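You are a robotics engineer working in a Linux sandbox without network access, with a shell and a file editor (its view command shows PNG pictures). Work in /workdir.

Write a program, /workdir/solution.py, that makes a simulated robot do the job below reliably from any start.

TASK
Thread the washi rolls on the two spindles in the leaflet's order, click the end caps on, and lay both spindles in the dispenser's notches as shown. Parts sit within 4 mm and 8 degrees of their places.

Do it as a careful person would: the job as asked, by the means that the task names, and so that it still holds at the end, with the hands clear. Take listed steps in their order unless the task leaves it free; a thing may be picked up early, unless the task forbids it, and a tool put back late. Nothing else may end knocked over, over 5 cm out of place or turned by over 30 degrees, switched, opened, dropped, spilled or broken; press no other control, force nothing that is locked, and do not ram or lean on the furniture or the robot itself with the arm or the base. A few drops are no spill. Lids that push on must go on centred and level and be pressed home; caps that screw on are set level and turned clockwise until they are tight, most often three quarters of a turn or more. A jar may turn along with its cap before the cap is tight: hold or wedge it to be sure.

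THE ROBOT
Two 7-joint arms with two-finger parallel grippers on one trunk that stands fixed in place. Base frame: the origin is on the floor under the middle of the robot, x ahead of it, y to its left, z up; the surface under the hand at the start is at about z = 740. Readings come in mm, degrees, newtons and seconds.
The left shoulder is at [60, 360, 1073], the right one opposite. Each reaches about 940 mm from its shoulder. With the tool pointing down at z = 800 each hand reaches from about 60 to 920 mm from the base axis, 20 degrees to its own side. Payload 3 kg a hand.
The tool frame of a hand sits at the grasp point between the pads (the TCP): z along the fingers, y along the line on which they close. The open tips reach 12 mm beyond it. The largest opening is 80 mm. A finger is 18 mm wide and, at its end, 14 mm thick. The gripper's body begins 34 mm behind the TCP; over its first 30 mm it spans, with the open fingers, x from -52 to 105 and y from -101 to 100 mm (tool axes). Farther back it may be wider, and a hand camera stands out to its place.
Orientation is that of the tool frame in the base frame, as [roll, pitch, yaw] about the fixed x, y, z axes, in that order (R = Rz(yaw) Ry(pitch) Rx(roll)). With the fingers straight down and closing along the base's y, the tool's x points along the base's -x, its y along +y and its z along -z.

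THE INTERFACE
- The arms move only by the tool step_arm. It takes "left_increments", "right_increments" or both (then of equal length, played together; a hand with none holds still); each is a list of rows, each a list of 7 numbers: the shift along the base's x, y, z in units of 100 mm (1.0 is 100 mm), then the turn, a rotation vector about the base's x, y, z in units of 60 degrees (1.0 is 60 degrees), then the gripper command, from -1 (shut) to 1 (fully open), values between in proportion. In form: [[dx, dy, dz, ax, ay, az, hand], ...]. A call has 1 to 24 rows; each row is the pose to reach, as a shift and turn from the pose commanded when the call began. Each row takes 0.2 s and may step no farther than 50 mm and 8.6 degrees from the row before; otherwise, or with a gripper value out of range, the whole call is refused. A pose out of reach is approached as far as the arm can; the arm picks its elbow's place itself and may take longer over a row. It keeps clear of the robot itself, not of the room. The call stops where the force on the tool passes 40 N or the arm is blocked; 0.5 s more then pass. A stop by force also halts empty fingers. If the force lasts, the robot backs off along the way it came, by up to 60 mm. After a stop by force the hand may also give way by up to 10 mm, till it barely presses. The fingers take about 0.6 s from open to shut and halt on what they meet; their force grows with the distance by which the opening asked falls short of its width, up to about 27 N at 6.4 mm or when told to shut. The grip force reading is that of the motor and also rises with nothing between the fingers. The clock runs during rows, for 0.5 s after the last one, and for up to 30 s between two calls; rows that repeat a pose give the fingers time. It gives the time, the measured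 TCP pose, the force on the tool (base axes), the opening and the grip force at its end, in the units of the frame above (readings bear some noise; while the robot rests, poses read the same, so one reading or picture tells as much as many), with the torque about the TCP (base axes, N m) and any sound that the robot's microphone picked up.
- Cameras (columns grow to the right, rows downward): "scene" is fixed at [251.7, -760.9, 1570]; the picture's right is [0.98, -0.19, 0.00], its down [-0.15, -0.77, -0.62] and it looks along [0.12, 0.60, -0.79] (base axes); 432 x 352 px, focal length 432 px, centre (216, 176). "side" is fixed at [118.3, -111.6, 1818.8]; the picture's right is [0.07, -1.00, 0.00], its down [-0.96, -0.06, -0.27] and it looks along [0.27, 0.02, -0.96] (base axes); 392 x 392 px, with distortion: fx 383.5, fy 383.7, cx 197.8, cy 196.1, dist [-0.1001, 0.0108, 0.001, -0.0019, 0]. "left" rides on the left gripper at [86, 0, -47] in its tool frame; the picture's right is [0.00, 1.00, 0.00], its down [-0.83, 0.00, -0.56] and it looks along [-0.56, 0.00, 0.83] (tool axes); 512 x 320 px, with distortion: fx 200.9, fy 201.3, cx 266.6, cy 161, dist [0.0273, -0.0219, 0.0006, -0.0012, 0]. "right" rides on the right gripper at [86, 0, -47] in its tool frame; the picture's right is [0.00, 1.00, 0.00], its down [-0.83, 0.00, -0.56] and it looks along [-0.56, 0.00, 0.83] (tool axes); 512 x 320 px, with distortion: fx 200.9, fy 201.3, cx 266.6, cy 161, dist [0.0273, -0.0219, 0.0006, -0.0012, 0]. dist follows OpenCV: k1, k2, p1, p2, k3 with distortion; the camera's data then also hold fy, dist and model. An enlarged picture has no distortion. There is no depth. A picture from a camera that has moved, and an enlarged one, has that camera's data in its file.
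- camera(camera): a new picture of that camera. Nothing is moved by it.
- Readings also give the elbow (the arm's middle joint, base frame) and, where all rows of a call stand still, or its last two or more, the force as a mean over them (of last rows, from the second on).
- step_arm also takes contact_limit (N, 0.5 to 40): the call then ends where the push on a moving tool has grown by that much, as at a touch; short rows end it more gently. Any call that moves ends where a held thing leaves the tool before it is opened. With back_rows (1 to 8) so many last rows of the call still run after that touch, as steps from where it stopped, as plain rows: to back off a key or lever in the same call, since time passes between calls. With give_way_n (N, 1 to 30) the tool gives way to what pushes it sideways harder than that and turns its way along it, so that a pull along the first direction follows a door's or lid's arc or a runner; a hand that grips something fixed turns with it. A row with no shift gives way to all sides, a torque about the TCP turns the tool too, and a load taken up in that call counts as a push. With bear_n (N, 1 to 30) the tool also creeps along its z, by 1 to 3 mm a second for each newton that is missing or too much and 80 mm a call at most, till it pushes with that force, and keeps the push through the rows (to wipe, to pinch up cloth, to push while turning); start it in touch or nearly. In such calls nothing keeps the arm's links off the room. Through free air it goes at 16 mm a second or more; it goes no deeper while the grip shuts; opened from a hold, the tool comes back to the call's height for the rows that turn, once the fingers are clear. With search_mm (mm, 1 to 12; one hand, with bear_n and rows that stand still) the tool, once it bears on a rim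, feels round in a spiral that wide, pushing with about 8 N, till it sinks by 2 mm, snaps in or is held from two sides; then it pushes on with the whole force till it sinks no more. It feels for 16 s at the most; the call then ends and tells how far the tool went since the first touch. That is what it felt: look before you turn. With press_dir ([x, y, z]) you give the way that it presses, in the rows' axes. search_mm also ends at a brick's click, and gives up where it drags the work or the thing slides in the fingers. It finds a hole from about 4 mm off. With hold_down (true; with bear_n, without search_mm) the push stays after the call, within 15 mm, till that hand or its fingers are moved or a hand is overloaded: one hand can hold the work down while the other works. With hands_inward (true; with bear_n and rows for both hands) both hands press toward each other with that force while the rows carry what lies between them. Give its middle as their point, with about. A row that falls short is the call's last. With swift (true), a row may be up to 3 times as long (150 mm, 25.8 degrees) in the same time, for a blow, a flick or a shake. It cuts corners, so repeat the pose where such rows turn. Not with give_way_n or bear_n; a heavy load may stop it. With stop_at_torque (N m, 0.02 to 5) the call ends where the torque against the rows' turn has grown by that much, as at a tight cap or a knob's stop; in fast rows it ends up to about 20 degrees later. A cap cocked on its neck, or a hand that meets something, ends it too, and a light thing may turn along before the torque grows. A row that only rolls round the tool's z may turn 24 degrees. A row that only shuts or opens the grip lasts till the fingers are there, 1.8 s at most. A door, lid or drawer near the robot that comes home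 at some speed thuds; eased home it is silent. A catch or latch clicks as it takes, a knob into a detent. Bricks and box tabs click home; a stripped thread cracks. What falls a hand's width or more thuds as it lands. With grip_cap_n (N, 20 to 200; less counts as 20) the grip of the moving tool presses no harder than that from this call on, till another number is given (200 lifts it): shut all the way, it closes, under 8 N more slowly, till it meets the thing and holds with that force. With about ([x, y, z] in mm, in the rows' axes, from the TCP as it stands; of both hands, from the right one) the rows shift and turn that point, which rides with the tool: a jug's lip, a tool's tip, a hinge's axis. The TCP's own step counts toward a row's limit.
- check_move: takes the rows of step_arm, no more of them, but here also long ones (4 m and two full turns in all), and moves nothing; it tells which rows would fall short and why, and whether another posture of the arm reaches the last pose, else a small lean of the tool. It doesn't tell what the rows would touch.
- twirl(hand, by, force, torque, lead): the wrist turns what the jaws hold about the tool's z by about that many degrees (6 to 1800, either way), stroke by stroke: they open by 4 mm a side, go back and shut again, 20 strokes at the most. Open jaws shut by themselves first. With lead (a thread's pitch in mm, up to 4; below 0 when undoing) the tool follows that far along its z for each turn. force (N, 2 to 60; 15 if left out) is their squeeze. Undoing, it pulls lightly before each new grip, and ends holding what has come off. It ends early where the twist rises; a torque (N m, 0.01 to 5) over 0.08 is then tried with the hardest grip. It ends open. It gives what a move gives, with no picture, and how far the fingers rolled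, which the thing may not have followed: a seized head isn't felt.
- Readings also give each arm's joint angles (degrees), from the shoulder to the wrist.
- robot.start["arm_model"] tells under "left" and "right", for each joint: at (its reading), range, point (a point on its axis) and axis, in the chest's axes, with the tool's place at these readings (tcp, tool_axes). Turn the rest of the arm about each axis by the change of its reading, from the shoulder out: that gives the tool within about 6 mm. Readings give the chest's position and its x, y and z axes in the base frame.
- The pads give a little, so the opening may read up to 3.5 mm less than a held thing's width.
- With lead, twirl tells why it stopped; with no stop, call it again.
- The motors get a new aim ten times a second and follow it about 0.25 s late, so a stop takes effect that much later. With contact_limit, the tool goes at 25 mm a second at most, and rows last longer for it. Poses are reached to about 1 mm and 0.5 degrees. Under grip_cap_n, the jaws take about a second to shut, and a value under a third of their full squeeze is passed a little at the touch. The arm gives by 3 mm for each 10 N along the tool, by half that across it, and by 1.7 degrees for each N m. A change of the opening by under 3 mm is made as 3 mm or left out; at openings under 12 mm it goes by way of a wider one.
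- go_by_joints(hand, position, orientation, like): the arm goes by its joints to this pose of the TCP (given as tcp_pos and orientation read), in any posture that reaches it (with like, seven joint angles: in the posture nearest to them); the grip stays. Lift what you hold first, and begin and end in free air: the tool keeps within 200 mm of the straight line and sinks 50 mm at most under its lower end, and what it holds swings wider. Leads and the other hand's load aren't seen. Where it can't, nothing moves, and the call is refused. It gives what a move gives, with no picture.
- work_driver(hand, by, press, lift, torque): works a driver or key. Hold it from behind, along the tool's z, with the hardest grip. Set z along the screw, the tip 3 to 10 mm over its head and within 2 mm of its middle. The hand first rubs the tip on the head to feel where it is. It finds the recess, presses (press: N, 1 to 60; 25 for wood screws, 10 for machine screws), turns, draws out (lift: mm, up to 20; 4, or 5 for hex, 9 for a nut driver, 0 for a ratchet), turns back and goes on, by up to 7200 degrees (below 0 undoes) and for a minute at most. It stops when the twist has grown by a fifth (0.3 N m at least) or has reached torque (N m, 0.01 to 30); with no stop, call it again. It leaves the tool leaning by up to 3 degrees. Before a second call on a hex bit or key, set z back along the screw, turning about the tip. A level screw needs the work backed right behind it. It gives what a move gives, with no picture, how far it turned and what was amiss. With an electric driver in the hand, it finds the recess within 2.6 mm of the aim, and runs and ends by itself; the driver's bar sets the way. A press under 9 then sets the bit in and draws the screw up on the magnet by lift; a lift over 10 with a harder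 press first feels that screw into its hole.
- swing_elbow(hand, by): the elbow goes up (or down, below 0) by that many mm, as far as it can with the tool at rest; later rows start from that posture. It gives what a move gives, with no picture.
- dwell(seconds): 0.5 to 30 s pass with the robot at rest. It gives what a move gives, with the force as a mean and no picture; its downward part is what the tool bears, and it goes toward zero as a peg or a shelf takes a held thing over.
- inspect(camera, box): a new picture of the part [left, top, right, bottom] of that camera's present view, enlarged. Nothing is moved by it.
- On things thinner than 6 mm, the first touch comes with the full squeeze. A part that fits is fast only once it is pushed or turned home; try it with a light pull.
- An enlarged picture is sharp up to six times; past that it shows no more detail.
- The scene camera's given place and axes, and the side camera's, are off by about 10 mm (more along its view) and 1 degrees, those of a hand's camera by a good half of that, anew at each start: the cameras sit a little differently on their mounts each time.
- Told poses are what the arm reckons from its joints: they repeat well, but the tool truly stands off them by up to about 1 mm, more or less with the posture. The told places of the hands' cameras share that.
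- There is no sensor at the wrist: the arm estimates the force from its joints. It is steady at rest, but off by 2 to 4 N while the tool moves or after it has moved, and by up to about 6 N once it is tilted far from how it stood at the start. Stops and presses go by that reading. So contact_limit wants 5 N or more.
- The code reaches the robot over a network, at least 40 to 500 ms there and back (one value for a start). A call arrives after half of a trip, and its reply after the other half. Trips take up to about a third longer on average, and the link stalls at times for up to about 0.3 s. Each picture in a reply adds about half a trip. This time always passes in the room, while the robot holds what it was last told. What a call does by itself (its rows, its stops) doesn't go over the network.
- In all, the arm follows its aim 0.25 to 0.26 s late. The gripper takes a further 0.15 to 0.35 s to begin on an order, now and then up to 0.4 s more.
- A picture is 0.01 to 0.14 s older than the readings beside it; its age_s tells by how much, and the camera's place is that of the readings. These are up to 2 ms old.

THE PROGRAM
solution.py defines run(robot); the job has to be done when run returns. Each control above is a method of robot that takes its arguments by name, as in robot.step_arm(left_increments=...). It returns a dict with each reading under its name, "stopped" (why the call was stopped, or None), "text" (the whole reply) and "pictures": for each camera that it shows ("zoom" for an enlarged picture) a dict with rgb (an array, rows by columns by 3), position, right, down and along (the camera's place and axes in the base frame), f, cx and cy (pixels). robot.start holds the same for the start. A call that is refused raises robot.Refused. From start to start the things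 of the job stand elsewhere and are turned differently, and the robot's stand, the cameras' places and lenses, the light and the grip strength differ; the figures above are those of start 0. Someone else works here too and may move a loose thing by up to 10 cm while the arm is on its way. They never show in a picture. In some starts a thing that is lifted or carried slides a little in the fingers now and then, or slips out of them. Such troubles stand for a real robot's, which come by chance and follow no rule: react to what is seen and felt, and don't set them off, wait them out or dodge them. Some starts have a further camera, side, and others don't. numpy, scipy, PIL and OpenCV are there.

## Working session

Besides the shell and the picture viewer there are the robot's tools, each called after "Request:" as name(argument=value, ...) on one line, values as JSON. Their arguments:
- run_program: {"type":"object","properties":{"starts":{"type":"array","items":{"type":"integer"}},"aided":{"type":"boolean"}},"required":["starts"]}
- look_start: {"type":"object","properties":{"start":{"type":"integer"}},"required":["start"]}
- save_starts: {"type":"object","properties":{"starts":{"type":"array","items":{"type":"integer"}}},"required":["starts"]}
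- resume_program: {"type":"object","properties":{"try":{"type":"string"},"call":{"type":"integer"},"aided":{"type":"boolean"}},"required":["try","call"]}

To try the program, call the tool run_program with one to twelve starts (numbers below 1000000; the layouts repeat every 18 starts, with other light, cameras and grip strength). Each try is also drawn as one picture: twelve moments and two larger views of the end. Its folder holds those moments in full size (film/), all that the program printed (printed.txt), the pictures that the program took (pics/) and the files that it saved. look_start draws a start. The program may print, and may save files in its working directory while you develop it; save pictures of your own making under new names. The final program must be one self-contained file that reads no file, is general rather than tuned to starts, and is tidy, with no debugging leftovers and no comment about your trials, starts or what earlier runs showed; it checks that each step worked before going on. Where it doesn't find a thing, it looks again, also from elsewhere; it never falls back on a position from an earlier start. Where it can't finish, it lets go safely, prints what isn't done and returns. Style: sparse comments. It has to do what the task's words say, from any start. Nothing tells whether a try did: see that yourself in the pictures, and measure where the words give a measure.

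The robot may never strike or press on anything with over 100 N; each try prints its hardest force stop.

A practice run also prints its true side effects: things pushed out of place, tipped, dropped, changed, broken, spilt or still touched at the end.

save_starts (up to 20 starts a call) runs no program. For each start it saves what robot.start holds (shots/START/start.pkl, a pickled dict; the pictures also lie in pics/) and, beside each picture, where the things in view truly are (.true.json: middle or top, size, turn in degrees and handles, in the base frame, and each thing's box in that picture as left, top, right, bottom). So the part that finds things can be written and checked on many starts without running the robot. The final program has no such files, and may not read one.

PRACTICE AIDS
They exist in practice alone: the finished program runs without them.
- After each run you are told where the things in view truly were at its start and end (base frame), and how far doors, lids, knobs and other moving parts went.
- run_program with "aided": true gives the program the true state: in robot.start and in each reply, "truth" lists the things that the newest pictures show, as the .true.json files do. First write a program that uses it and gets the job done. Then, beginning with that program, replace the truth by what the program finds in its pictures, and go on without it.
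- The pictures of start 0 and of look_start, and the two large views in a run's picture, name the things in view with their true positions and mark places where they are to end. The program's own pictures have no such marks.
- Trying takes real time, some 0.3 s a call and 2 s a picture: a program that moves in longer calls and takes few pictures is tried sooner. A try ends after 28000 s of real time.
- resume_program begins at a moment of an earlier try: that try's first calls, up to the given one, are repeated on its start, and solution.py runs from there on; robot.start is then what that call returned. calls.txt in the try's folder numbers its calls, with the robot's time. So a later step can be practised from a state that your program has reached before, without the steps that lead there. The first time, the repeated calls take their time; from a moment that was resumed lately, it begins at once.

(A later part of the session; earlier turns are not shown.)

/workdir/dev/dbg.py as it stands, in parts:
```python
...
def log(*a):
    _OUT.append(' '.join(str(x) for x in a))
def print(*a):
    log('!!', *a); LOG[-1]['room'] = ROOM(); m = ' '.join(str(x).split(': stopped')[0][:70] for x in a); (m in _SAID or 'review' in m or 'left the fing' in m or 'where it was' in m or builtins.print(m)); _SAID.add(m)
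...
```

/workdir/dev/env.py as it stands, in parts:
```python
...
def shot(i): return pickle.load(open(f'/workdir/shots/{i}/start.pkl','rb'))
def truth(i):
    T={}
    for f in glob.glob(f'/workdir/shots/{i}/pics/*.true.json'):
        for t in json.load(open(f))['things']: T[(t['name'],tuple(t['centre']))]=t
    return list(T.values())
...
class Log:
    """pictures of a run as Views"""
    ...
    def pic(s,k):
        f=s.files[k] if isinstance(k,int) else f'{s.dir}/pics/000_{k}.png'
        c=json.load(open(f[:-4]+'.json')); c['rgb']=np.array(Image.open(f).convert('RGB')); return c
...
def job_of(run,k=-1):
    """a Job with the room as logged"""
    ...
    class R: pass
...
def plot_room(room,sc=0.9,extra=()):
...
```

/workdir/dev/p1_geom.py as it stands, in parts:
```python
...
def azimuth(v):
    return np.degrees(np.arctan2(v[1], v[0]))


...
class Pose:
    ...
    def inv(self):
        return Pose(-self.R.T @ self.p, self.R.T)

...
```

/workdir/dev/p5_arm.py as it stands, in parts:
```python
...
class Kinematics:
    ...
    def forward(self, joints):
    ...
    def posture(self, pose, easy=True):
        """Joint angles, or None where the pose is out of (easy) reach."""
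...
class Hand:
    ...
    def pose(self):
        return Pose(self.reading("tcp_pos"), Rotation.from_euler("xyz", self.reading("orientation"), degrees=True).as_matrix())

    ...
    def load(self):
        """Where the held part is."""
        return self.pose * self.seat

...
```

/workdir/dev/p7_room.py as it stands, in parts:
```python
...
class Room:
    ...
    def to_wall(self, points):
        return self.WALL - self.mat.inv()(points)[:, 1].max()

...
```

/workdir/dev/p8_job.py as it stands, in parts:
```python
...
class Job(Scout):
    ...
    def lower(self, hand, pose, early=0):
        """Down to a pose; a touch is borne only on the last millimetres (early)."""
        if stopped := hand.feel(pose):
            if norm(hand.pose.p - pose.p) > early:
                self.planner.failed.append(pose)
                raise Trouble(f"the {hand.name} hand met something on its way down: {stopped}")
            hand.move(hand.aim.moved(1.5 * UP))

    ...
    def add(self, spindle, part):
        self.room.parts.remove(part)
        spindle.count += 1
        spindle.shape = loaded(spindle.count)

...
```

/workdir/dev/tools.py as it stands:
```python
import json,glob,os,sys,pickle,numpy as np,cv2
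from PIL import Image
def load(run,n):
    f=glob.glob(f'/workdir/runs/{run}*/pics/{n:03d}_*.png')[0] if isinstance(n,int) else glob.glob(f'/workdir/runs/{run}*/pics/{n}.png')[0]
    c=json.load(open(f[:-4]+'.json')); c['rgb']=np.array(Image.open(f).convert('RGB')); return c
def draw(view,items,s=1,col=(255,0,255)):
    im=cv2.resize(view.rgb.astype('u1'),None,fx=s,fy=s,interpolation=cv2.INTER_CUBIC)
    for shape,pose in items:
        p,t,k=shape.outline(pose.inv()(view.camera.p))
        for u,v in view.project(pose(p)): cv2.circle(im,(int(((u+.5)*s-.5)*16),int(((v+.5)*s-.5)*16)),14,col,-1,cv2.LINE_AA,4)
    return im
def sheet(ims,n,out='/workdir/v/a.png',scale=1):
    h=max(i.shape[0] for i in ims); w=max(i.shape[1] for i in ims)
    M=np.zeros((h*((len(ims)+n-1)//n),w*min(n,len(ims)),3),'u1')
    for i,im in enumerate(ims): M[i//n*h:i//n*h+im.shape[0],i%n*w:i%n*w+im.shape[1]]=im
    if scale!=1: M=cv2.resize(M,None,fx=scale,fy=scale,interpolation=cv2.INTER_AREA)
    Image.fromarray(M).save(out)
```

```bash
cd /workdir/dev; sed -n 260,530p p8_job.py; cat dbg.py env.py
```

```text
            if norm(hand.pose.p - pose.p) > early:
                self.planner.failed.append(pose)
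                raise Trouble(f"the {hand.name} hand met something on its way down: {stopped}")
            hand.move(hand.aim.moved(1.5 * UP))

    def take(self, part, way):
        _, hand, tool, held, width, opening = way
        part.pose, seat, hand.opening = held, tool.inv() * held, opening
        self.fly(hand, tool.moved(40 * UP))
        self.review(hand, part)
        if self.room.missing():
            raise Trouble("something has been moved")
        slabs = self.room.slabs(part)
        for height in (22, 0):
            view = self.measure(hand, part)
            tool = self.planner.clear_of_ground(part.pose * seat.inv(), opening, slabs)
            if self.room.clearance(tool(hand.body()), slabs) < 1:
                raise Trouble(f"there is no room at the {part.name}")
            if part.shape is ROLL and part.pose.upright:
                misfits = tape_misfits(view, part.pose, self.room.others(part))
                if self.room.rolls[min(misfits, key=misfits.get)] is not part:
                    part.lose()
                    raise Trouble(f"this isn't the {part.name}")
            self.lower(hand, tool.moved(height * UP), 0 if height else 10)
        hand.grip(0)
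        pose = part.pose
        part.lose()
        if not width - 5 < hand.width < width + 3:
            self.planner.failed.append(tool)
            raise Trouble(f"the fingers missed the {part.name}")
        hand.part, hand.seat, hand.span = part, hand.pose.inv() * pose, width
        hand.move(hand.aim.moved(20 * UP), 10)

    def release(self, hand):
        part, pose = hand.part, hand.load
        hand.part, part.pose = None, pose
        hand.grip(hand.span + 10)
        hand.move(hand.aim.moved(20 * UP), 10)
        hand.rise(self.room.raised(hand.aim, hand.body()).p[2])

    def set_down(self, hand, spot):
        part = hand.part
        tool = self.planner.put(hand, part, hand.seat, hand.span, spot)[1]
        if tool is None:
            raise Trouble(f"the {part.name} can't be set down there")
        self.fly(hand, tool)
        with contextlib.suppress(Trouble):
            self.measure_load(hand)
        self.lower(hand, hand.placing(spot.moved(12 * UP)), 25)
        hand.feel(hand.placing(spot.moved(-3 * UP)), 6, 3)
        self.release(hand)
        if part.flat and angle(spot.axis, UP) > 5:
            part.lose()

    def shift(self, part, target, base, worth):
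        way, spot = self.planner.relay(part, target, base, worth)
        if way:
            self.take(part, way)
            self.set_down(way.hand, spot)
            self.search()
        return way

    def make_room(self, part):
        """Moves aside a loose thing that is in the fingers' way, or else draws the part into the open."""
        room, skin = self.room, part.pose(part.shape.skin)
        gaps = {other: gap(skin, other.shape.slabs(other.pose)) for other in room.loose() if other is not part}
        if any(gaps[other] < 25 and self.shift(other, other.pose, None, 80) for other in sorted(gaps, key=gaps.get)):
            return
        if skin[:, 2].max() < room.mat.p[2] + 70:
            self.drag(part)

    def drag(self, part):
        if plan := self.planner.drag(part):
            hand, tool, shift = plan
            hand.opening = 14.0
            self.fly(hand, tool)
            self.lower(hand, tool, 5)
            part.lose()
            hand.feel(tool.moved(-20 * UP), 6, 3)
            hand.move(hand.aim.moved(-2.5 * UP))
            hand.feel(hand.aim.moved(shift), 20, 6)
            hand.rise(self.room.raised(hand.aim, hand.body()).p[2])

    def fetch(self, part, target, base):
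        """Picks a part up in a grip that suits the target, by way of a stop on the board if there is no good one."""
        way = self.planner.move(part, part.pose, target, base)
        if way.cost > 25:
            self.shift(part, target, base, min(way.cost - 8, 80))
            way = self.planner.move(part, part.pose, target, base)
        if way.cost == np.inf:
            self.make_room(part)
            raise Trouble(f"the {part.name} is out of reach")
        self.take(part, way)
        return way.hand

    def insert(self, part, base, place, entry, slack):
        """Brings a part to a place in the base's frame, straight down from entry (mm) above it, and lets go."""
        hand = self.fetch(part, base.pose * place, base)
        tool = self.planner.put(hand, part, hand.seat, hand.span, base.pose * place, base)[1]
        if tool is None:
            raise Trouble(f"the {part.name} is badly held")
        self.fly(hand, tool.moved((entry + 12) * UP))
        for _ in range(4):
            for _ in range(2):
                self.measure_load(hand)
                self.measure(hand, base)
                self.lower(hand, hand.placing((base.pose * place).moved(entry * UP)))
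            target = base.pose * place
            hand.feel(hand.placing(target.moved(-1.5 * UP)), 7, 4)
            self.measure_load(hand)
            if (hand.load(part.shape.middle) - target(part.shape.middle))[2] < slack:
                self.release(hand)
                return hand
            hand.move(hand.placing(target.moved(entry * UP)), 8)
        raise Trouble(f"the {part.name} didn't go in")

    def bring(self, part, base, place, entry, slack, fall=0):
        """Sees to it that a part is at a place in the base's frame; it is let go fall (mm) above it."""
        part.goal, hand = (base, place), None
        if not part.sits(base.pose * place, slack + 1):
            hand = self.insert(part, base, place.moved(fall * UP), entry - fall, slack)
        if base is self.room.dispenser and hand:
            self.measure(hand, base)
        part.lose()
        part.pose = self.confirm(hand, part.shape, base.pose * place, self.room.others(), slack + 0.5)
        if part.pose is None:
            raise Trouble(f"the {part.name} isn't seen in its place")

    def clear_dispenser(self):
        """Slides the dispenser a little aside where the rolls couldn't pass it on a spindle."""
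        room, dispenser = self.room, self.room.dispenser

        def tight():
            return gap(np.array([socket.pose.p for socket in room.sockets]), DISPENSER.slabs(dispenser.pose)) < 26

        if tight() and (plan := self.planner.slide()):
            shift, hand, tool = plan
            hand.opening, grip = 24.0, dispenser.pose.inv() * tool
            self.fly(hand, tool)
            self.measure(hand, dispenser)
            self.lower(hand, dispenser.pose * grip)
            hand.grip(0)
            start = hand.pose.p
            hand.feel(hand.aim.moved(shift), 15, 3)
            dispenser.pose = dispenser.pose.moved((hand.pose.p - start) * [1, 1, 0])
            hand.grip(24)
            hand.rise(room.raised(hand.aim, hand.body()).p[2])
            self.measure(hand, dispenser)
            if tight():
                raise Trouble("the dispenser is still too near a socket")

    def clear_sockets(self):
        """Moves aside what couldn't be gripped once the spindles stand in the sockets."""
        room, standins = self.room, [Part("stand-in", loaded(5)) for _ in ORDER]
        for standin, socket in zip(standins, room.sockets):
            standin.pose = socket.pose
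        for part in room.loose():
            if min(norm(part.pose.p - socket.pose.p) for socket in room.sockets) < 130:
                room.parts += standins
                cost = self.planner.move(part, part.pose, part.pose).cost
                del room.parts[-len(standins):]
                if cost > 24:
                    self.shift(part, part.pose, None, 80)

    def stand(self, spindle):
        if not spindle.sits(spindle.socket.pose):
            self.bring(spindle, spindle.socket, Pose(), 15, 3)

    def add(self, spindle, part):
        self.room.parts.remove(part)
        spindle.count += 1
        spindle.shape = loaded(spindle.count)

    def thread(self, spindle, roll):
        self.stand(spindle)
        rest = FLANGE_TOP + ROLL.length * spindle.count
        self.bring(roll, spindle, Pose(UP * rest), 121 - rest, 3.5, max(77 - rest, 3))
        self.add(spindle, roll)

    def cap(self, spindle):
        room = self.room
        if spindle.count < 6:
            self.stand(spindle)
            top = spindle.pose(UP * SHOULDER)
            cap = min((cap for cap in room.loose() if cap.shape is CAP), key=lambda cap: norm(cap.pose.p - top))
            self.bring(cap, spindle, Pose(UP * SHOULDER), 26, 5)
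            self.add(spindle, cap)
        for force in (26, 34, 38):
            if "snap" in self.rig.sounds:
                break
            cost, *plan = self.planner.press(spindle)
            if cost == np.inf:
                raise Trouble("the cap is out of reach")
            hand, tool = plan
            hand.opening, grip = 16.0, spindle.pose.inv() * tool
            self.fly(hand, tool)
            self.measure(hand, spindle)
            self.lower(hand, spindle.pose * grip)
            hand.feel((spindle.pose * grip).moved(-24 * UP), force, 2)
            hand.move(spindle.pose * grip, 8)
        if "snap" not in self.rig.sounds:
            raise Trouble("the cap didn't click")
        self.rig.sounds = ""

    def lay(self, spindle, notch):
        self.bring(spindle, self.room.dispenser, along(np.array(notch) - [BALANCE, 0, 0], [1, 0, 0]), 37, 3)

    def let_go(self):
        """Empties both hands and lifts them clear."""
        for hand in self.hands:
            if part := hand.part:
                for spot in self.planner.spots(part, hand.load, hand.pose.p):
                    if hand.part and self.planner.put(hand, part, hand.seat, hand.span, spot)[0] < 25:
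                        self.set_down(hand, spot)
            if hand.part:
                hand.feel(hand.aim.moved(UP * (TABLE - hand.pose(hand.body())[:, 2].min())), 6)
                self.release(hand)
                part.lose()
            if not hand.parked:
                hand.grip(max(hand.opening, hand.width + 10))
                hand.rise(self.room.raised(hand.aim, hand.body()).p[2])

    def attempt(self, step, *arguments):
        for tries in range(10):
            try:
                if tries:
                    self.let_go()
                self.search()
                return step(*arguments)
            except Trouble as trouble:
                print(trouble)
        raise Trouble("too many tries")

    def steps(self):
        room = self.room
        middle = np.mean([room.rolls[colour].pose.p for colour in ORDER[0]], 0)
        sockets = sorted(room.sockets, key=lambda socket: norm(socket.pose.p - middle))
        spindles = sorted(room.spindles, key=lambda spindle: spindle.pose.p @ (sockets[1].pose.p - sockets[0].pose.p))
        steps = [("making room at the dispenser", self.clear_dispenser), ("clearing the sockets", self.clear_sockets)]
        for spindle, socket in zip(spindles, sockets):
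            spindle.socket = socket
            steps.append(("standing a spindle in its socket", self.stand, spindle))
        for spindle, colours in zip(spindles, ORDER):
            steps += [(f"threading the {colour} roll", self.thread, spindle, room.rolls[colour]) for colour in colours]
        steps += [(f"capping the {row} spindle", self.cap, spindle) for spindle, row in zip(spindles, ROWS)]
        steps += [(f"laying the {row} spindle", self.lay, spindle, notch) for spindle, notch, row in zip(spindles, NOTCHES, ROWS)]
        return steps + [("checking the front spindle", self.lay, spindles[0], NOTCHES[0])]


def run(robot):
    job, steps = Job(robot), [("the whole job",)]
    try:
        job.survey()
        steps = job.steps()
        while steps:
            job.attempt(*steps[0][1:])
            steps.pop(0)
    except (Trouble, robot.Refused) as trouble:
        print(f"Stopped: {trouble}. Not done: {'; '.join(step[0] for step in steps)}.")
    try:
        job.let_go()
        for hand in job.hands:
            job.park(hand)
    except (Trouble, robot.Refused) as trouble:
        print(f"The hands couldn't be parked: {trouble}")

import pickle, traceback, sys, time as _time, builtins
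np.set_printoptions(precision=1, suppress=True, linewidth=200)
LOG = []
TAG = ['']
_OUT, _SAID = [], set()
def log(*a):
    _OUT.append(' '.join(str(x) for x in a))
def print(*a):
    log('!!', *a); LOG[-1]['room'] = ROOM(); m = ' '.join(str(x).split(': stopped')[0][:70] for x in a); (m in _SAID or 'review' in m or 'left the fing' in m or 'where it was' in m or builtins.print(m)); _SAID.add(m)
_call = Rig.call
def _logged(self, control, **a):
    r = _call(self, control, **a)
    self.n = getattr(self, 'n', 0) + 1
    if 'time_s' in r:
        h = a.get('hand') or ('left' if 'left_increments' in a else 'right')
        extra = {k: v for k, v in r.items() if not k.startswith(('left', 'right', 'chest', 'stop')) and k not in ('text', 'pictures', 'time_s', 'truth')}
        seen = self.__dict__.setdefault('seen', {})
        extra = {k: v for k, v in extra.items() if k == 'heard' or seen.get(k) != v}; seen.update(extra)
        log(f"   #{self.n}{'' if control == 'step_arm' else control[0]} {h[0]} t{r['time_s']:.0f} {r[h+'_tcp_pos']} {[round(v) for v in r[h+'_orientation']]} Fz{r[h+'_force'][2]} w{r[h+'_grip_width']} J{[int(j) for j in r[h+'_joint angles']]}", (r['stopped'] or '').replace('the force on the tool changed by as much as was asked','TOUCH').split('; the commanded')[0][:200], extra or '')
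    elif control in ('camera', 'inspect'):
        h = next((x for x in self.hands if x.name == a['camera']), None)
        if h:
            LOG.append(dict(tag=TAG[0], hand=h.name, n=self.n, pose=(h.pose.p, h.pose.R), aim=(h.aim.p, h.aim.R), width=h.width, mount=(h.mount[0].p, h.mount[0].R), zoom=control == 'inspect', truth=r.get('truth'), fits=[]))
        else:
            LOG.append(dict(tag='fixed', n=self.n, fits=[]))
    return r
Rig.call = _logged
def _name(shape):
    for k in ('ROLL', 'CAP', 'SOCKET', 'SPINDLE', 'DISPENSER', 'MAT'):
        if globals()[k] is shape: return k
    return next((f'L{n}' for n in range(7) if loaded(n) is shape), '?')
_fit = fit
def fit(views, shape, pose, *a, **k):
    q, s = _fit(views, shape, pose, *a, **k)
    if LOG: LOG[-1]['fits'].append((_name(shape), q.p, q.R, s, pose.p, pose.R))
    if TAG[0] != 'review' or s < .4:
        log(f"      fit {TAG[0]} pic{len(LOG)-1} {_name(shape)} {q.p} ax{q.axis*57.3} d{q.p-pose.p} s={s:.2f}")
    return q, s
def _trace(cls, name, show=lambda a, r: '', tag=False, pre=True):
    f = getattr(cls, name)
    def g(self, *a, **k):
        old = TAG[0]; t = _time.process_time()
        if tag: TAG[0] = name
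        if pre: log('>', name, *[x.name for x in a if hasattr(x, 'name')])
        try:
            r = f(self, *a, **k)
        finally:
            TAG[0] = old
        if (s := show(a, r)) and old != 'relay': log('  <', name, s, f'cpu{_time.process_time()-t:.1f}')
        return r
    setattr(cls, name, g)
for _n in ('thread', 'cap', 'lay', 'stand', 'take', 'set_down', 'shift', 'release', 'clear_sockets', 'clear_dispenser', 'make_room'): _trace(Job, _n)
for _n in ('review', 'identify', 'find_wood', 'measure', 'measure_load', 'confirm', 'recover', 'check_goals'): _trace(Scout, _n, tag=True, pre=False)
_ff = find_fallen
def find_fallen(views, fields, shape, places):
    q, m = _ff(views, fields, shape, places)
    log(f'      fallen {_name(shape)} views{len(views)} mid{q(shape.middle)} ax{q.axis*57.3} merit {m:.2f}')
    LOG[-1].setdefault('fallen', []).append((_name(shape), q.p, q.R, m, [v.k for v in views], ROOM()))
    return q, m
_JOB = []
ROOM = lambda: dict(mat=(_JOB[0].room.mat.p, _JOB[0].room.mat.R), parts=[(x.name, _name(x.shape), x.pose and (x.pose.p, x.pose.R), x.last) for x in _JOB[0].room.parts])
_init = Job.__init__
def _i(self, robot): _JOB[:] = [self]; _init(self, robot)
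Job.__init__ = _i
_vi = View.__init__
def _v(self, *a, **k): _vi(self, *a, **k); self.k = len(LOG) - 1
View.__init__ = _v
_att = Job.attempt
def _a(self, step, *a):
    LOG[-1]['room'] = ROOM()
    return _att(self, step, *a)
Job.attempt = _a
_trace(Scout, 'calibrate', lambda a, r: f'{r[0]:.1f} {Pose().offset(a[0].mount[0])}', tag=True)
_trace(Planner, 'relay', lambda a, r: f'{a[0].name} ' + (f'cost {r[0][0]:.1f} {r[0][1].name} spot {r[1].p} {r[1].axis}' if r[0] else 'none'), tag=True, pre=False)
_trace(Planner, 'move', lambda a, r: f'{a[0].name} cost {r[0]:.1f}' + (f' {r[1].name} side {azimuth(r[2].R[:,0]):.0f} pitch {np.degrees(np.arcsin(r[2].R[2,0])):.0f}' if r[1] else ''), pre=False)
_tm = tape_misfits
def tape_misfits(view, pose, others=()):
    m = _tm(view, pose, others); o = sorted(m, key=m.get)
    tape, core = (face_colour(view, pose, r, 15, others) for r in (19.3, 15.75))
    log(f'      tape {TAG[0]} {o[0]} {m[o[0]]:.2f} {o[1]} {m[o[1]]:.2f} tape{tape} core{core} at{pose.p}')
    return m
_lose = Part.lose
def _l(self):
    if TAG[0] == 'review': print('review lost', self.name, self.pose.p, f'pic{len(LOG)-1}')
    _lose(self)
Part.lose = _l
_run = run
def run(robot):
    t = _time.time(); c = _time.process_time()
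    try:
        _run(robot)
    except Exception:
        log(traceback.format_exc()); builtins.print(traceback.format_exc()[-600:])
    pickle.dump(LOG, open('views.pkl', 'wb'))
    open('log.txt', 'w').write('\n'.join(_OUT) + '\n')
    builtins.print('wall', round(_time.time() - t), 'cpu', round(_time.process_time() - c), 'pics', len(LOG))
import sys; sys.path.insert(0,'/workdir/dev')
from tools import *
for _f in sorted(glob.glob('/workdir/dev/p[0-9]_*.py')): exec(compile(open(_f).read(),_f,'exec'))
np.set_printoptions(precision=2,suppress=True,linewidth=170)
def shot(i): return pickle.load(open(f'/workdir/shots/{i}/start.pkl','rb'))
def truth(i):
    T={}
    for f in glob.glob(f'/workdir/shots/{i}/pics/*.true.json'):
        for t in json.load(open(f))['things']: T[(t['name'],tuple(t['centre']))]=t
    return list(T.values())
def rundir(run): return sorted(glob.glob(f'/workdir/runs/{run}*'))[0]
class Log:
    """pictures of a run as Views"""
    def __init__(s,run):
        s.dir=rundir(run); s.meta=pickle.load(open(s.dir+'/views.pkl','rb'))
        s.files=[f for f in sorted(glob.glob(s.dir+'/pics/*.png'),key=lambda f:int(os.path.basename(f).split('_')[0])) if not os.path.basename(f).startswith('000')]
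    def pic(s,k):
        f=s.files[k] if isinstance(k,int) else f'{s.dir}/pics/000_{k}.png'
        c=json.load(open(f[:-4]+'.json')); c['rgb']=np.array(Image.open(f).convert('RGB')); return c
    def view(s,k,mount=None):
        m=s.meta[k]; g=gripper_boxes(m['width'])
        return View(s.pic(k),mount or [Pose(*m['mount'])],Pose(*m['pose'])(finger_corners(m['width'])))
    def tagged(s,tag,hand=None): return [k for k,m in enumerate(s.meta) if m['tag']==tag and (hand is None or m['hand']==hand)]

def shape_of(n): return loaded(int(n[1])) if n[0]=='L' and n[1].isdigit() else globals()[n]
def show(run,ks,n=3,s=1,last=1):
    L=Log(run); ims=[]
    for k in ks:
        fits=L.meta[k]['fits']; fits=sorted(fits,key=lambda f:-f[3])[:last] if last else []
        im=draw(L.view(k),[(shape_of(f[0]),Pose(f[1],f[2])) for f in fits],s)
        cv2.putText(im,f"{k} {L.meta[k]['tag']} "+' '.join(f'{f[0]}:{f[3]:.2f}' for f in fits),(4,14),0,.5,(255,255,0),1); ims.append(im)
    sheet(ims,n)

def job_of(run,k=-1):
    """a Job with the room as logged"""
    L=Log(run); room=[m['room'] for m in L.meta if 'room' in m][k]
    class R: pass
    r=R(); r.start=shot(int(L.dir.split('start')[-1])%18); job=Job(r); job.room.mat=Pose(*room['mat'])
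    pool=list(job.room.parts); job.room.parts=[]
    for name,sh,pose,last in room['parts']:
        p=next(x for x in pool if x.name==name); pool.remove(p); job.room.parts.append(p)
        p.shape=shape_of(sh); p.count=int(sh[1]) if sh[0]=='L' else 0; p.pose=pose and Pose(*pose); p.last=last
    return job

def plot_room(room,sc=0.9,extra=()):
    im=np.full((int(460*sc),int(1000*sc),3),60,np.uint8); inv=room.mat.inv()
    px=lambda P:(np.c_[500-inv(P)[:,1],230-inv(P)[:,0]]*sc).astype(np.int32)
    cv2.fillConvexPoly(im,px(room.mat(MAT_CORNERS)),(100,120,140))
    for p in sorted(room.parts,key=lambda p:p.pose.p[2] if p.pose else 0):
        if p.pose:
            c=tuple(int(255*v) for v in TAPES[p.name.split()[0]]) if p.shape is ROLL else (240,240,240) if p.shape is CAP else (90,50,20) if p.shape is SOCKET else (220,180,120)
            for piece in p.shape.pieces:
                h=cv2.convexHull(px(p.pose(piece))); cv2.fillConvexPoly(im,h,c); cv2.polylines(im,[h],True,(0,0,0))
    for P in extra:
        for q in px(P): cv2.circle(im,tuple(q),0,(255,0,255))
    return im
```

```bash
cd /workdir/dev; ls ../runs | tail -15; D=$(ls -d ../runs/015*8071); grep -n '^!!\|^> cap\|^> clear\|^> make\|^> shift\|^> lay' $D/log.txt | head -60; cat t_log.py; cat tools.py | head -60
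```

```text
013_start7
013_start9
014_start0
014_start6
014_start9
015_start1008
015_start10089
015_start2017
015_start3026
015_start4035
015_start5044
015_start6053
015_start7062
015_start8071
015_start9080
169:> clear_dispenser
170:> clear_sockets
505:> cap spindle
518:!! the cap isn't where it was
524:> cap spindle
527:> shift cap spindle
530:> make_room cap
531:!! the cap is out of reach
533:> cap spindle
536:> shift cap spindle
539:> make_room cap
540:!! the cap is out of reach
542:> cap spindle
545:> shift cap spindle
548:> make_room cap
549:!! the cap is out of reach
551:> cap spindle
554:> shift cap spindle
557:> make_room cap
558:!! the cap is out of reach
560:> cap spindle
563:> shift cap spindle
566:> make_room cap
567:!! the cap is out of reach
569:> cap spindle
572:> shift cap spindle
575:> make_room cap
576:!! the cap is out of reach
578:> cap spindle
581:> shift cap spindle
584:> make_room cap
585:!! the cap is out of reach
587:> cap spindle
590:> shift cap spindle
593:> make_room cap
594:!! the cap is out of reach
596:> cap spindle
599:> shift cap spindle
602:> make_room cap
603:!! the cap is out of reach
604:!! Stopped: too many tries. Not done: capping the front spindle; capping the back spindle; laying the front spindle; laying the back spindle; checking the front spindle.
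import sys,glob,re
for d in sorted(glob.glob(f'/workdir/runs/{sys.argv[1]}*')):
    try: L=open(d+'/log.txt').read().split('\n')
    except OSError: continue
    ev=[]
    for i,l in enumerate(L):
        if l.startswith('!!') and 'left the fing' not in l: e=re.sub(r': stopped.*|Not done.*','',l[3:]).replace('the ','')[:48]
        elif l.startswith('> set_down'): e='sd'
        elif 'Traceback' in l: e='CRASH'
        else: continue
        if ev and ev[-1][1]==e: ev[-1][2]+=1
        else: ev.append([i+1,e,1])
    print(d.split('/')[-1],' | '.join(f"{i}:{e}"+(f' x{n}' if n>1 else '') for i,e,n in ev))
import json,glob,os,sys,pickle,numpy as np,cv2
from PIL import Image
def load(run,n):
    f=glob.glob(f'/workdir/runs/{run}*/pics/{n:03d}_*.png')[0] if isinstance(n,int) else glob.glob(f'/workdir/runs/{run}*/pics/{n}.png')[0]
    c=json.load(open(f[:-4]+'.json')); c['rgb']=np.array(Image.open(f).convert('RGB')); return c
def draw(view,items,s=1,col=(255,0,255)):
    im=cv2.resize(view.rgb.astype('u1'),None,fx=s,fy=s,interpolation=cv2.INTER_CUBIC)
    for shape,pose in items:
        p,t,k=shape.outline(pose.inv()(view.camera.p))
        for u,v in view.project(pose(p)): cv2.circle(im,(int(((u+.5)*s-.5)*16),int(((v+.5)*s-.5)*16)),14,col,-1,cv2.LINE_AA,4)
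    return im
def sheet(ims,n,out='/workdir/v/a.png',scale=1):
    h=max(i.shape[0] for i in ims); w=max(i.shape[1] for i in ims)
    M=np.zeros((h*((len(ims)+n-1)//n),w*min(n,len(ims)),3),'u1')
    for i,im in enumerate(ims): M[i//n*h:i//n*h+im.shape[0],i%n*w:i%n*w+im.shape[1]]=im
    if scale!=1: M=cv2.resize(M,None,fx=scale,fy=scale,interpolation=cv2.INTER_AREA)
    Image.fromarray(M).save(out)
```

```bash
cd /workdir/dev; D=$(ls -d ../runs/015*8071); sed -n 503,532p $D/log.txt | cut -c1-220; python3 - <<'E'
from env import *
job=job_of('015_start8071')
r=job.room
for c in r.caps: print(c.pose.p, r.mat.inv()(c.pose.p), c.pose.axis)
print(r.mat.p, azimuth(r.mat.R[:,0]))
L=Log('015_start8071')
im=plot_room(r,0.9)
sheet([im, cv2.resize(L.pic('scene')['rgb'],None,fx=1.5,fy=1.5), L.pic('left')['rgb']],2)
E
ls $D $D/film
```

```text
   #348 r t374 [448.3, -15.7, 896.8] [180, -10, -140] Fz-1.7 w54.1 J[21, 15, 20, 125, -5, 49, 5]  
      fit confirm pic161 ROLL [448.  -16.1 825.1] ax[-0.2  0.1 57.3] d[-0.1 -0.5 -0.6] s=0.82
> cap spindle
> stand spindle
  < move cap cost 4.4 left side -171 pitch 4 cpu0.3
> take cap
   #350 r t378 [560.0, -365.8, 1060.5] [180, 0, 180] Fz-2.6 w54.1 J[0, -7, 0, 128, 0, 58, 0]  
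   #351 l t379 [647.0, 431.8, 898.7] [176, -4, -170] Fz-1.1 w53.6 J[-8, 22, 2, 114, -5, 48, 7]  
      fit measure pic163 CAP [644.  432.8 747.7] ax[23.9  0.4 52.1] d[ 0.   0.1 -0.4] s=0.91
   #354 l t384 [646.7, 432.4, 787.0] [176, -4, -170] Fz0.3 w53.6 J[-7, 35, 1, 113, -7, 36, 8]  
      fit measure pic164 CAP [643.4 433.  747.6] ax[23.6  0.6 52.2] d[-0.6  0.2 -0.1] s=0.03
      fit measure pic164 CAP [652.  433.3 747.9] ax[25.3  0.6 51.4] d[1.  0.5 0.2] s=0.04
      fit measure pic164 CAP [643.3 439.8 747.5] ax[23.5  0.4 52.2] d[-0.7 -0.  -0.2] s=0.03
      fit measure pic164 CAP [637.4 433.1 747.8] ax[24.   0.6 52. ] d[0.4 0.3 0.1] s=0.00
      fit measure pic164 CAP [643.6 425.7 747.6] ax[23.6  0.4 52.2] d[-0.5 -0.1 -0.1] s=0.02
!! the cap isn't where it was
   #356 l t386 [646.7, 432.4, 787.0] [176, -4, -170] Fz0.1 w63.7 J[-7, 35, 1, 113, -7, 36, 8]  
   #357 l t388 [645.9, 432.1, 898.5] [176, -4, -170] Fz-1.3 w63.7 J[-7, 22, 1, 114, -5, 48, 7]  
   #358 l t390 [613.4, 393.4, 1006.2] [-180, -30, 135] Fz0.1 w63.7 J[-3, 18, 8, 102, -21, 83, -33]  
      fit identify pic166 ROLL [699.  422.4 739.9] ax[-0.  -0.  57.3] d[-0.2 -2.   0. ] s=0.09
      fit identify pic166 CAP [703.  425.1 739.6] ax[ 0.1 -0.  57.3] d[ 3.8  0.7 -0.2] s=0.84
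> cap spindle
> stand spindle
  < move cap cost inf cpu1.1
> shift cap spindle
  < relay cap none cpu1.2
  < move cap cost inf cpu1.1
> make_room cap
!! the cap is out of reach
   #361 l t418 [613.2, 392.9, 1005.2] [-180, -30, 135] Fz-0.8 w73.6 J[-3, 18, 8, 102, -21, 83, -33]  
[ 648.76 -128.2   749.1 ] [ 153.72 -230.34    0.25] [-0.  0.  1.]
[702.96 425.08 739.62] [215.27 322.17  -9.22] [ 0. -0.  1.]
[491.99 100.08 748.84] 0.7617423583551836
../runs/015_start8071:
calls.txt
film
film.png
log.txt
pics
printed.txt
solution.py
views.pkl

../runs/015_start8071/film:
00_0s.png
01_25s.png
02_51s.png
03_80s.png
04_105s.png
05_136s.png
06_173s.png
07_219s.png
08_276s.png
09_361s.png
10_469s.png
11_623s.png
```

View /workdir/v/a.png

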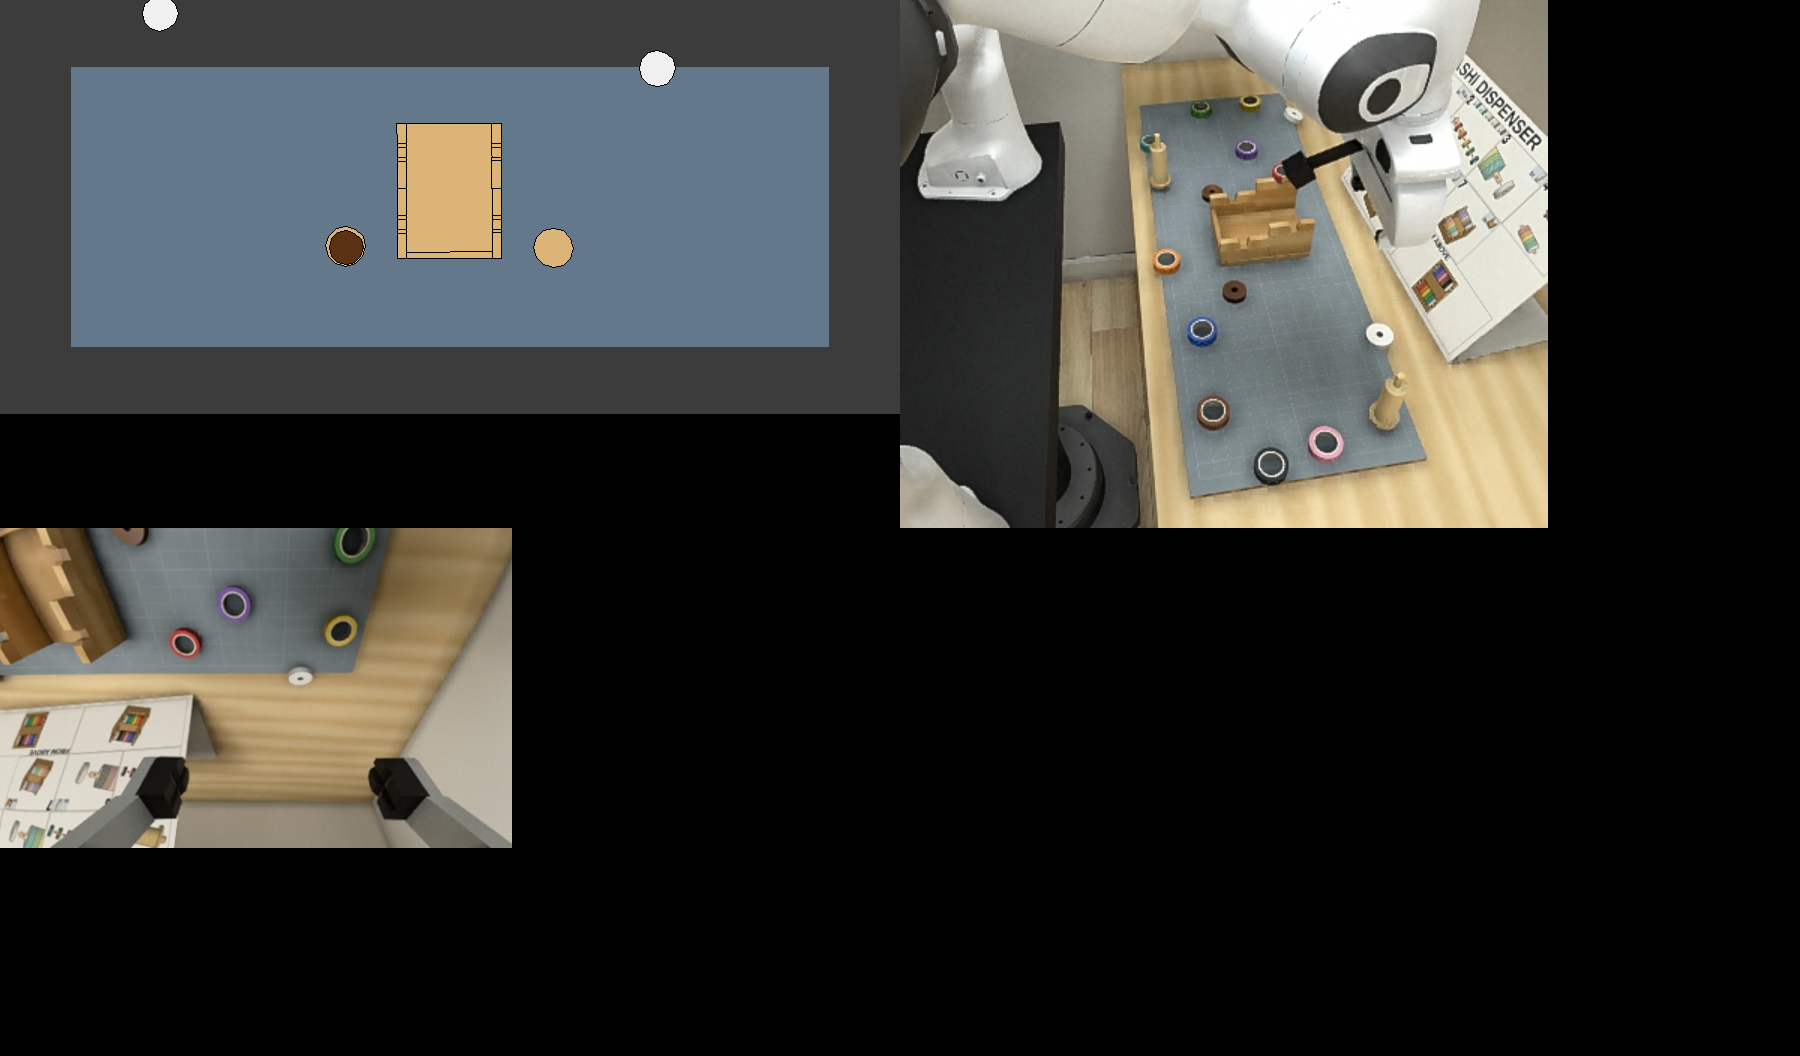

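```bash
cd /workdir/dev; python3 - <<'E'
from env import *
for i in range(18):
    try: T=truth(i)
    except Exception as e: print(i,e); continue
    if i==0: print(set(t['name'] for t in T)); print([t for t in T if 'leaf' in t['name'].lower() or 'board' in t['name'].lower() or 'mat' in t['name'].lower()])
E
ls ../shots
```

```text
{'blue washi roll', 'black washi roll', 'teal washi roll', 'white end cap', 'washi tape dispenser', 'purple washi roll', 'wooden spindle', 'yellow washi roll', 'red washi roll', 'brown washi roll', 'washi dispenser leaflet', 'pink washi roll', 'green washi roll', 'orange washi roll'}
[{'name': 'washi dispenser leaflet', 'centre': [758.0, -200.0, 873.0], 'size': [420.0, 193.0, 265.0], 'yaw': -90.0, 'tilt': 0, 'foot_top_z': [740.0, 1005.0], 'box': [-35, 145, 213, 328]}]
0
1
10
11
12
13
14
15
16
17
2
3
4
5
6
7
8
9
```

```bash
cd /workdir/dev; python3 - <<'E'
from env import *
import glob,re
for d in sorted(glob.glob('/workdir/runs/01[125]*')):
    n=int(d.split('start')[-1])
    if n>17: continue
    try: L=pickle.load(open(d+'/views.pkl','rb'))
    except: continue
    rooms=[m['room'] for m in L if 'room' in m]
    if not rooms: continue
    mat=Pose(*rooms[0]['mat'])
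    t=[t for t in truth(n) if 'leaf' in t['name']][0]
    print(d.split('/')[-1], mat.p, round(azimuth(mat.R[:,0]),1), mat.inv()(t['centre']), t['yaw'], t['size'])
E
```

```text
Traceback (most recent call last):
  File "<stdin>", line 11, in <module>
IndexError: list index out of range
```

```bash
cd /workdir/dev; python3 - <<'E'
from env import *
import glob,re
seen=set()
for d in sorted(glob.glob('/workdir/runs/01[0-5]*')):
    n=int(d.split('start')[-1])
    if n>17 or n in seen: continue
    try: L=pickle.load(open(d+'/views.pkl','rb'))
    except: continue
    rooms=[m['room'] for m in L if 'room' in m]
    if not rooms: continue
    mat=Pose(*rooms[0]['mat'])
    t=[t for t in truth(n) if 'leaf' in t['name']]
    if not t: print(n,'none'); continue
    t=t[0]; seen.add(n)
    print(d.split('/')[-1], mat.p, round(azimuth(mat.R[:,0]),1), mat.inv()(t['centre']), t['yaw'], t['size'])
E
```

```text
3 none
4 none
5 none
010_start6 [502.77  69.36 749.2 ] 0.1 [325.12 -71.86 123.8 ] -79.0 [420.0, 193.0, 265.0]
10 none
3 none
4 none
5 none
011_start7 [491.41  98.74 748.88] 0.7 [316.78 -66.69 124.11] -84.0 [420.0, 193.0, 265.0]
011_start8 [452.76  28.76 749.3 ] 0.7 [307.93 -29.28 123.7 ] -84.0 [420.0, 193.0, 265.0]
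9 none
012_start11 [499.29 -18.56 749.3 ] -1.0 [324.24 -27.87 123.7 ] -86.0 [420.0, 193.0, 265.0]
12 none
13 none
14 none
15 none
012_start16 [503.74 -65.28 748.98] 2.0 [ 315.36 -117.74  124.02] -85.0 [420.0, 193.0, 265.0]
012_start17 [504.03 -30.71 748.79] 0.0 [324.97 -23.3  124.21] -99.0 [420.0, 193.0, 265.0]
5 none
013_start0 [451.64 -79.05 748.81] -0.0 [ 306.45 -120.7   124.19] -90.0 [420.0, 193.0, 265.0]
1 none
13 none
14 none
2 none
4 none
9 none
9 none
```

```bash
cd /workdir/dev; python3 t_log.py 015; D=$(ls -d ../runs/015*4035); n=$(grep -n 'stopped on its way' $D/log.txt | head -1 | cut -d: -f1); sed -n $((n-14)),$((n+12))p $D/log.txt | cut -c1-260
```

```text
015_start1008 602:sd x2
015_start10089 661:sd x2
015_start2017 168:sd x3
015_start3026 643:sd x2
015_start4035 213:sd | 652:left hand stopped on its way | 667:sd x2
015_start5044 151:sd x3 | 957:not found: spindle
015_start6053 619:sd x2
015_start7062 251:orange roll isn't where it was | 642:sd x2
015_start8071 518:cap isn't where it was | 531:cap is out of reach x9 | 604:Stopped: too many tries. 
015_start9080 587:sd x2
      fit measure pic198 L6 [ 559.4 -180.6  748.5] ax[-0.3  0.3 57.3] d[-0.8 -0.3 -0.2] s=0.13
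      fit measure pic198 L6 [ 553.6 -173.7  748.6] ax[-0.5 -0.1 57.3] d[ 0.4 -0.4 -0.1] s=0.14
      fit measure pic198 L6 [ 545.5 -180.4  748.7] ax[ 0.2  0.1 57.3] d[-0.7 -0.1 -0. ] s=0.06
      fit measure pic198 L6 [ 553.  -186.2  748.7] ax[ 0.4  0.  57.3] d[-0.2  1.2  0. ] s=0.08
   #456 l t527 [553.8, -179.4, 871.4] [-180, 0, 130] Fz1.7 w15.5 J[34, 46, 17, 80, -15, 54, 5]  
   #457 l t530 [554.8, -180.7, 865.3] [-180, 1, 130] Fz2.0 w15.5 J[34, 47, 17, 80, -15, 53, 5] stopped in row 13 (left hand): TOUCH {'heard': 'snap'}
   #458 l t531 [554.2, -178.4, 870.6] [-179, 0, 130] Fz-1.8 w15.5 J[34, 47, 17, 79, -14, 55, 4]  
> lay spindle
  < move spindle cost inf cpu1.1
> shift spindle dispenser
  < relay spindle cost 4.8 left spot [526.7 217.8 771. ] [1. 0. 0.] cpu3.0
> take spindle
   #459 l t537 [554.4, -178.5, 895.8] [-180, 0, 130] Fz-0.6 w57.9 J[34, 45, 18, 79, -14, 57, 4]  
   #460 l t540 [545.8, 48.9, 929.4] [180, 44, 51] Fz-0.3 w57.9 J[-36, 45, 64, 114, 2, 55, -105] stopped in row 12 (left hand): the arm was blocked (forearm on something outside) {'the left forearm leant on something, up to 28 N': ''}
!! the left hand stopped on its way: stopped in row 12 (left hand): the arm was blocked (forearm on something outside); the commanded pose is now the measured one
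   #461 l t541 [546.3, 49.2, 929.7] [180, 44, 51] Fz-1.2 w68.0 J[-36, 45, 64, 113, 2, 55, -105]  {'the left forearm leant on something, up to 10 N': ''}
> lay spindle
  < move spindle cost inf cpu1.1
> shift spindle dispenser
  < relay spindle cost 4.8 left spot [526.7 217.8 771. ] [1. 0. 0.] cpu3.1
> take spindle
   #462 l t546 [547.5, 52.4, 930.3] [-179, 45, 50] Fz-1.6 w57.9 J[-35, 46, 64, 111, 1, 58, -106]  {'the left forearm leant on something, up to 21 N': ''}
   #463s l t548 [547.8, 53.1, 929.5] [-179, 45, 50] Fz-1.7 w57.9 J[-4, 27, 27, 110, 32, 65, -126]  {'the left forearm leant on something, up to 17 N': ''}
      fit measure pic200 L6 [546.2  52.8 748.9] ax[ 0.2 -0.4 57.3] d[ 1.   1.1 -1.6] s=0.86
   #466 l t552 [547.0, 54.2, 857.0] [-179, 45, 50] Fz-3.5 w57.9 J[-3, 35, 27, 110, 31, 58, -130]  
      fit measure pic201 L6 [546.2  51.9 748.9] ax[-0.  -0.3 57.3] d[ 0.1 -0.9 -0.1] s=0.83
   #468 l t553 [547.9, 53.1, 835.8] [180, 45, 50] Fz-1.2 w57.9 J[-1, 37, 25, 109, 32, 56, -132]  
```

```bash
cd /workdir/dev; grep -l 'leant' ../runs/*/log.txt; grep -c 'leant' ../runs/01*/log.txt | grep -v ':0'; cat t_elb.py; python3 - <<'E'
from env import *
job=job_of('015_start4035'); h=job.hands[0]; r=job.room
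print(r.mat.p)
for J in ([34, 45, 18, 79, -14, 57, 4],[-36, 45, 64, 114, 2, 55, -105],[-4, 27, 27, 110, 32, 65, -126]):
    t,p,a=h.arm.forward(np.array(J,float)); print(t.p, p[3],p[4], r.to_wall(p[3:4]))
print(h.arm.posture(t))
E
grep -n '^ *46[0-3]\b\|^ *459\b' ../runs/015_start4035/calls.txt | cut -c1-300
```

```text
../runs/007_start0/log.txt
../runs/015_start4035/log.txt
../runs/015_start4035/log.txt:4
exec(open('/workdir/dev/env.py').read())
import re
class R: pass
r=R(); r.start=shot(0); job=Job(r); H=job.hands[0]
print(r.start['left_elbow'],H.arm.forward(np.array(r.start['left_joint angles']))[1].round())
for l in open(rundir(sys.argv[1])+'/log.txt'):
    m=re.match(r'\s+#(\d+) l t\d+ (\[.*?\]) (\[.*?\]).*J(\[.*?\])(.*)',l)
    if m:
        J=np.array(eval(m[4]),float); e=H.arm.forward(J)[1][3]
        if e[1]>368: print(m[1],m[2],m[3],m[4],e.round(),m[5][:50])
L=Log(sys.argv[1])
ims=[]
for k in (141,100):
    v=L.view(k); ims.append(draw(v,[(globals()[f[0]],Pose(f[1],f[2])) for f in L.meta[k]['fits'] if f[0] in globals()],1.5))
sheet(ims,2)
[594.11 -62.08 749.01]
[ 558.07 -183.    902.17] [ 276.84  183.18 1240.97] [ 506.32 -106.03 1107.13] 334.16109003465004
[548.54  54.63 926.47] [ 304.79  446.7  1270.9 ] [ 558.06  203.79 1094.63] 71.74061020787758
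[553.08  57.4  928.61] [ 270.86  337.51 1321.2 ] [ 566.94  181.31 1115.89] 179.7126908288975
[  20.25   24.62    0.    108.92   42.92   70.79 -132.57]
459:459 536.6 s step_arm
460:460 539.8 s step_arm
461:461 541.0 s step_arm
462:462 546.4 s step_arm
463:463 548.0 s swing_elbow
```

```bash
cd /workdir/dev; cat > t_elb2.py <<'E'
from env import *
import re
class R: pass
for d in sorted(glob.glob(f'/workdir/runs/{sys.argv[1]}*')):
    n=int(d.split('start')[-1])
    try: L=pickle.load(open(d+'/views.pkl','rb'))
    except: continue
    rooms=[m['room'] for m in L if 'room' in m]
    if not rooms: continue
    r=R(); r.start=shot(n%18); job=Job(r); job.room.mat=Pose(*rooms[0]['mat']); H=job.hands[0]
    out=[]; last=None
    for l in open(d+'/log.txt'):
        m=re.match(r'\s+#(\d+)(\w?) l t\d+ (\[.*?\]) (\[.*?\]).*J(\[.*?\])(.*)',l)
        if m:
            J=np.array(eval(m[5]),float); e=H.arm.forward(J)[1][3:4]
            w=job.room.to_wall(e)
            if last is not None: out.append((round(w),m[1],m[4],int(J[2]),last))
            last=(m[4],int(J[2]))
    out.sort(key=lambda t:t[0]); big=max(out,key=lambda t:abs(t[3]))
    print(d.split('/')[-1],out[0],'| maxJ3',big)
E
python3 t_elb2.py '01[25]'
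```

```text
012_start11 (135, '419', '[-179, 45, 20]', 65, ('[-180, 0, 130]', 23)) | maxJ3 (197, '460', '[-180, 45, 40]', 72, ('[-180, -8, 177]', 44))
012_start12 (212, '542', '[-180, 0, -180]', 119, ('[180, -10, -163]', 143)) | maxJ3 (324, '466', '[-180, -45, 180]', 162, ('[-180, -45, 180]', 120))
012_start13 (141, '74', '[180, 0, 180]', -1, ('[180, -30, -180]', 16)) | maxJ3 (193, '257', '[-179, 20, 81]', 39, ('[180, -8, -180]', 5))
012_start14 (227, '353', '[-180, -20, 153]', -10, ('[-180, -20, 153]', -10)) | maxJ3 (270, '218', '[179, 7, 0]', 37, ('[179, 7, 0]', 33))
012_start15 (124, '407', '[180, 45, 50]', 66, ('[180, 0, 130]', 18)) | maxJ3 (124, '407', '[180, 45, 50]', 66, ('[180, 0, 130]', 18))
012_start16 (149, '391', '[-180, 0, 180]', -4, ('[179, -30, -180]', 15)) | maxJ3 (391, '330', '[-179, -22, 0]', 31, ('[-179, -22, 0]', 26))
012_start17 (117, '473', '[180, 46, 30]', 66, ('[-180, 0, 130]', 20)) | maxJ3 (117, '473', '[180, 46, 30]', 66, ('[-180, 0, 130]', 20))
012_start5 (302, '428', '[-180, -48, -179]', 21, ('[180, -48, -179]', 21)) | maxJ3 (360, '455', '[180, 44, 10]', 57, ('[180, -10, 90]', 44))
015_start1008 (146, '2', '[-180, 0, -180]', -5, ('[-180, 0, -180]', -12)) | maxJ3 (211, '40', '[180, -30, 59]', 27, ('[180, 10, 114]', 23))
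015_start10089 (87, '407', '[-179, 45, 51]', 69, ('[-179, 0, 130]', 21)) | maxJ3 (87, '407', '[-179, 45, 51]', 69, ('[-179, 0, 130]', 21))
015_start2017 (93, '425', '[-179, 53, 51]', 63, ('[180, 0, 130]', 15)) | maxJ3 (93, '425', '[-179, 53, 51]', 63, ('[180, 0, 130]', 15))
015_start3026 (277, '387', '[-180, 0, -170]', 0, ('[-180, 0, -170]', 0)) | maxJ3 (374, '41', '[-180, -30, 71]', 39, ('[180, 10, 126]', 31))
015_start4035 (72, '460', '[180, 44, 51]', 64, ('[-180, 0, 130]', 18)) | maxJ3 (72, '460', '[180, 44, 51]', 64, ('[-180, 0, 130]', 18))
015_start5044 (143, '288', '[-180, 0, 180]', -30, ('[180, 9, 140]', -11)) | maxJ3 (143, '288', '[-180, 0, 180]', -30, ('[180, 9, 140]', -11))
015_start6053 (324, '431', '[-180, -45, 179]', 14, ('[-180, -45, 179]', 15)) | maxJ3 (389, '458', '[-180, 46, 10]', 48, ('[180, -10, 90]', 36))
015_start7062 (215, '447', '[-180, -45, 180]', 40, ('[180, -38, 167]', 45)) | maxJ3 (303, '478', '[180, 46, 10]', 62, ('[180, -10, 89]', 41))
015_start8071 (277, '178', '[-180, 0, -170]', 0, ('[-180, 0, -170]', 0)) | maxJ3 (426, '239', '[180, 0, 100]', 32, ('[180, -30, 160]', 16))
015_start9080 (166, '416', '[-180, -45, -180]', 51, ('[-180, -39, 167]', 56)) | maxJ3 (270, '447', '[-180, 45, 10]', 69, ('[-179, -9, 90]', 51))
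```

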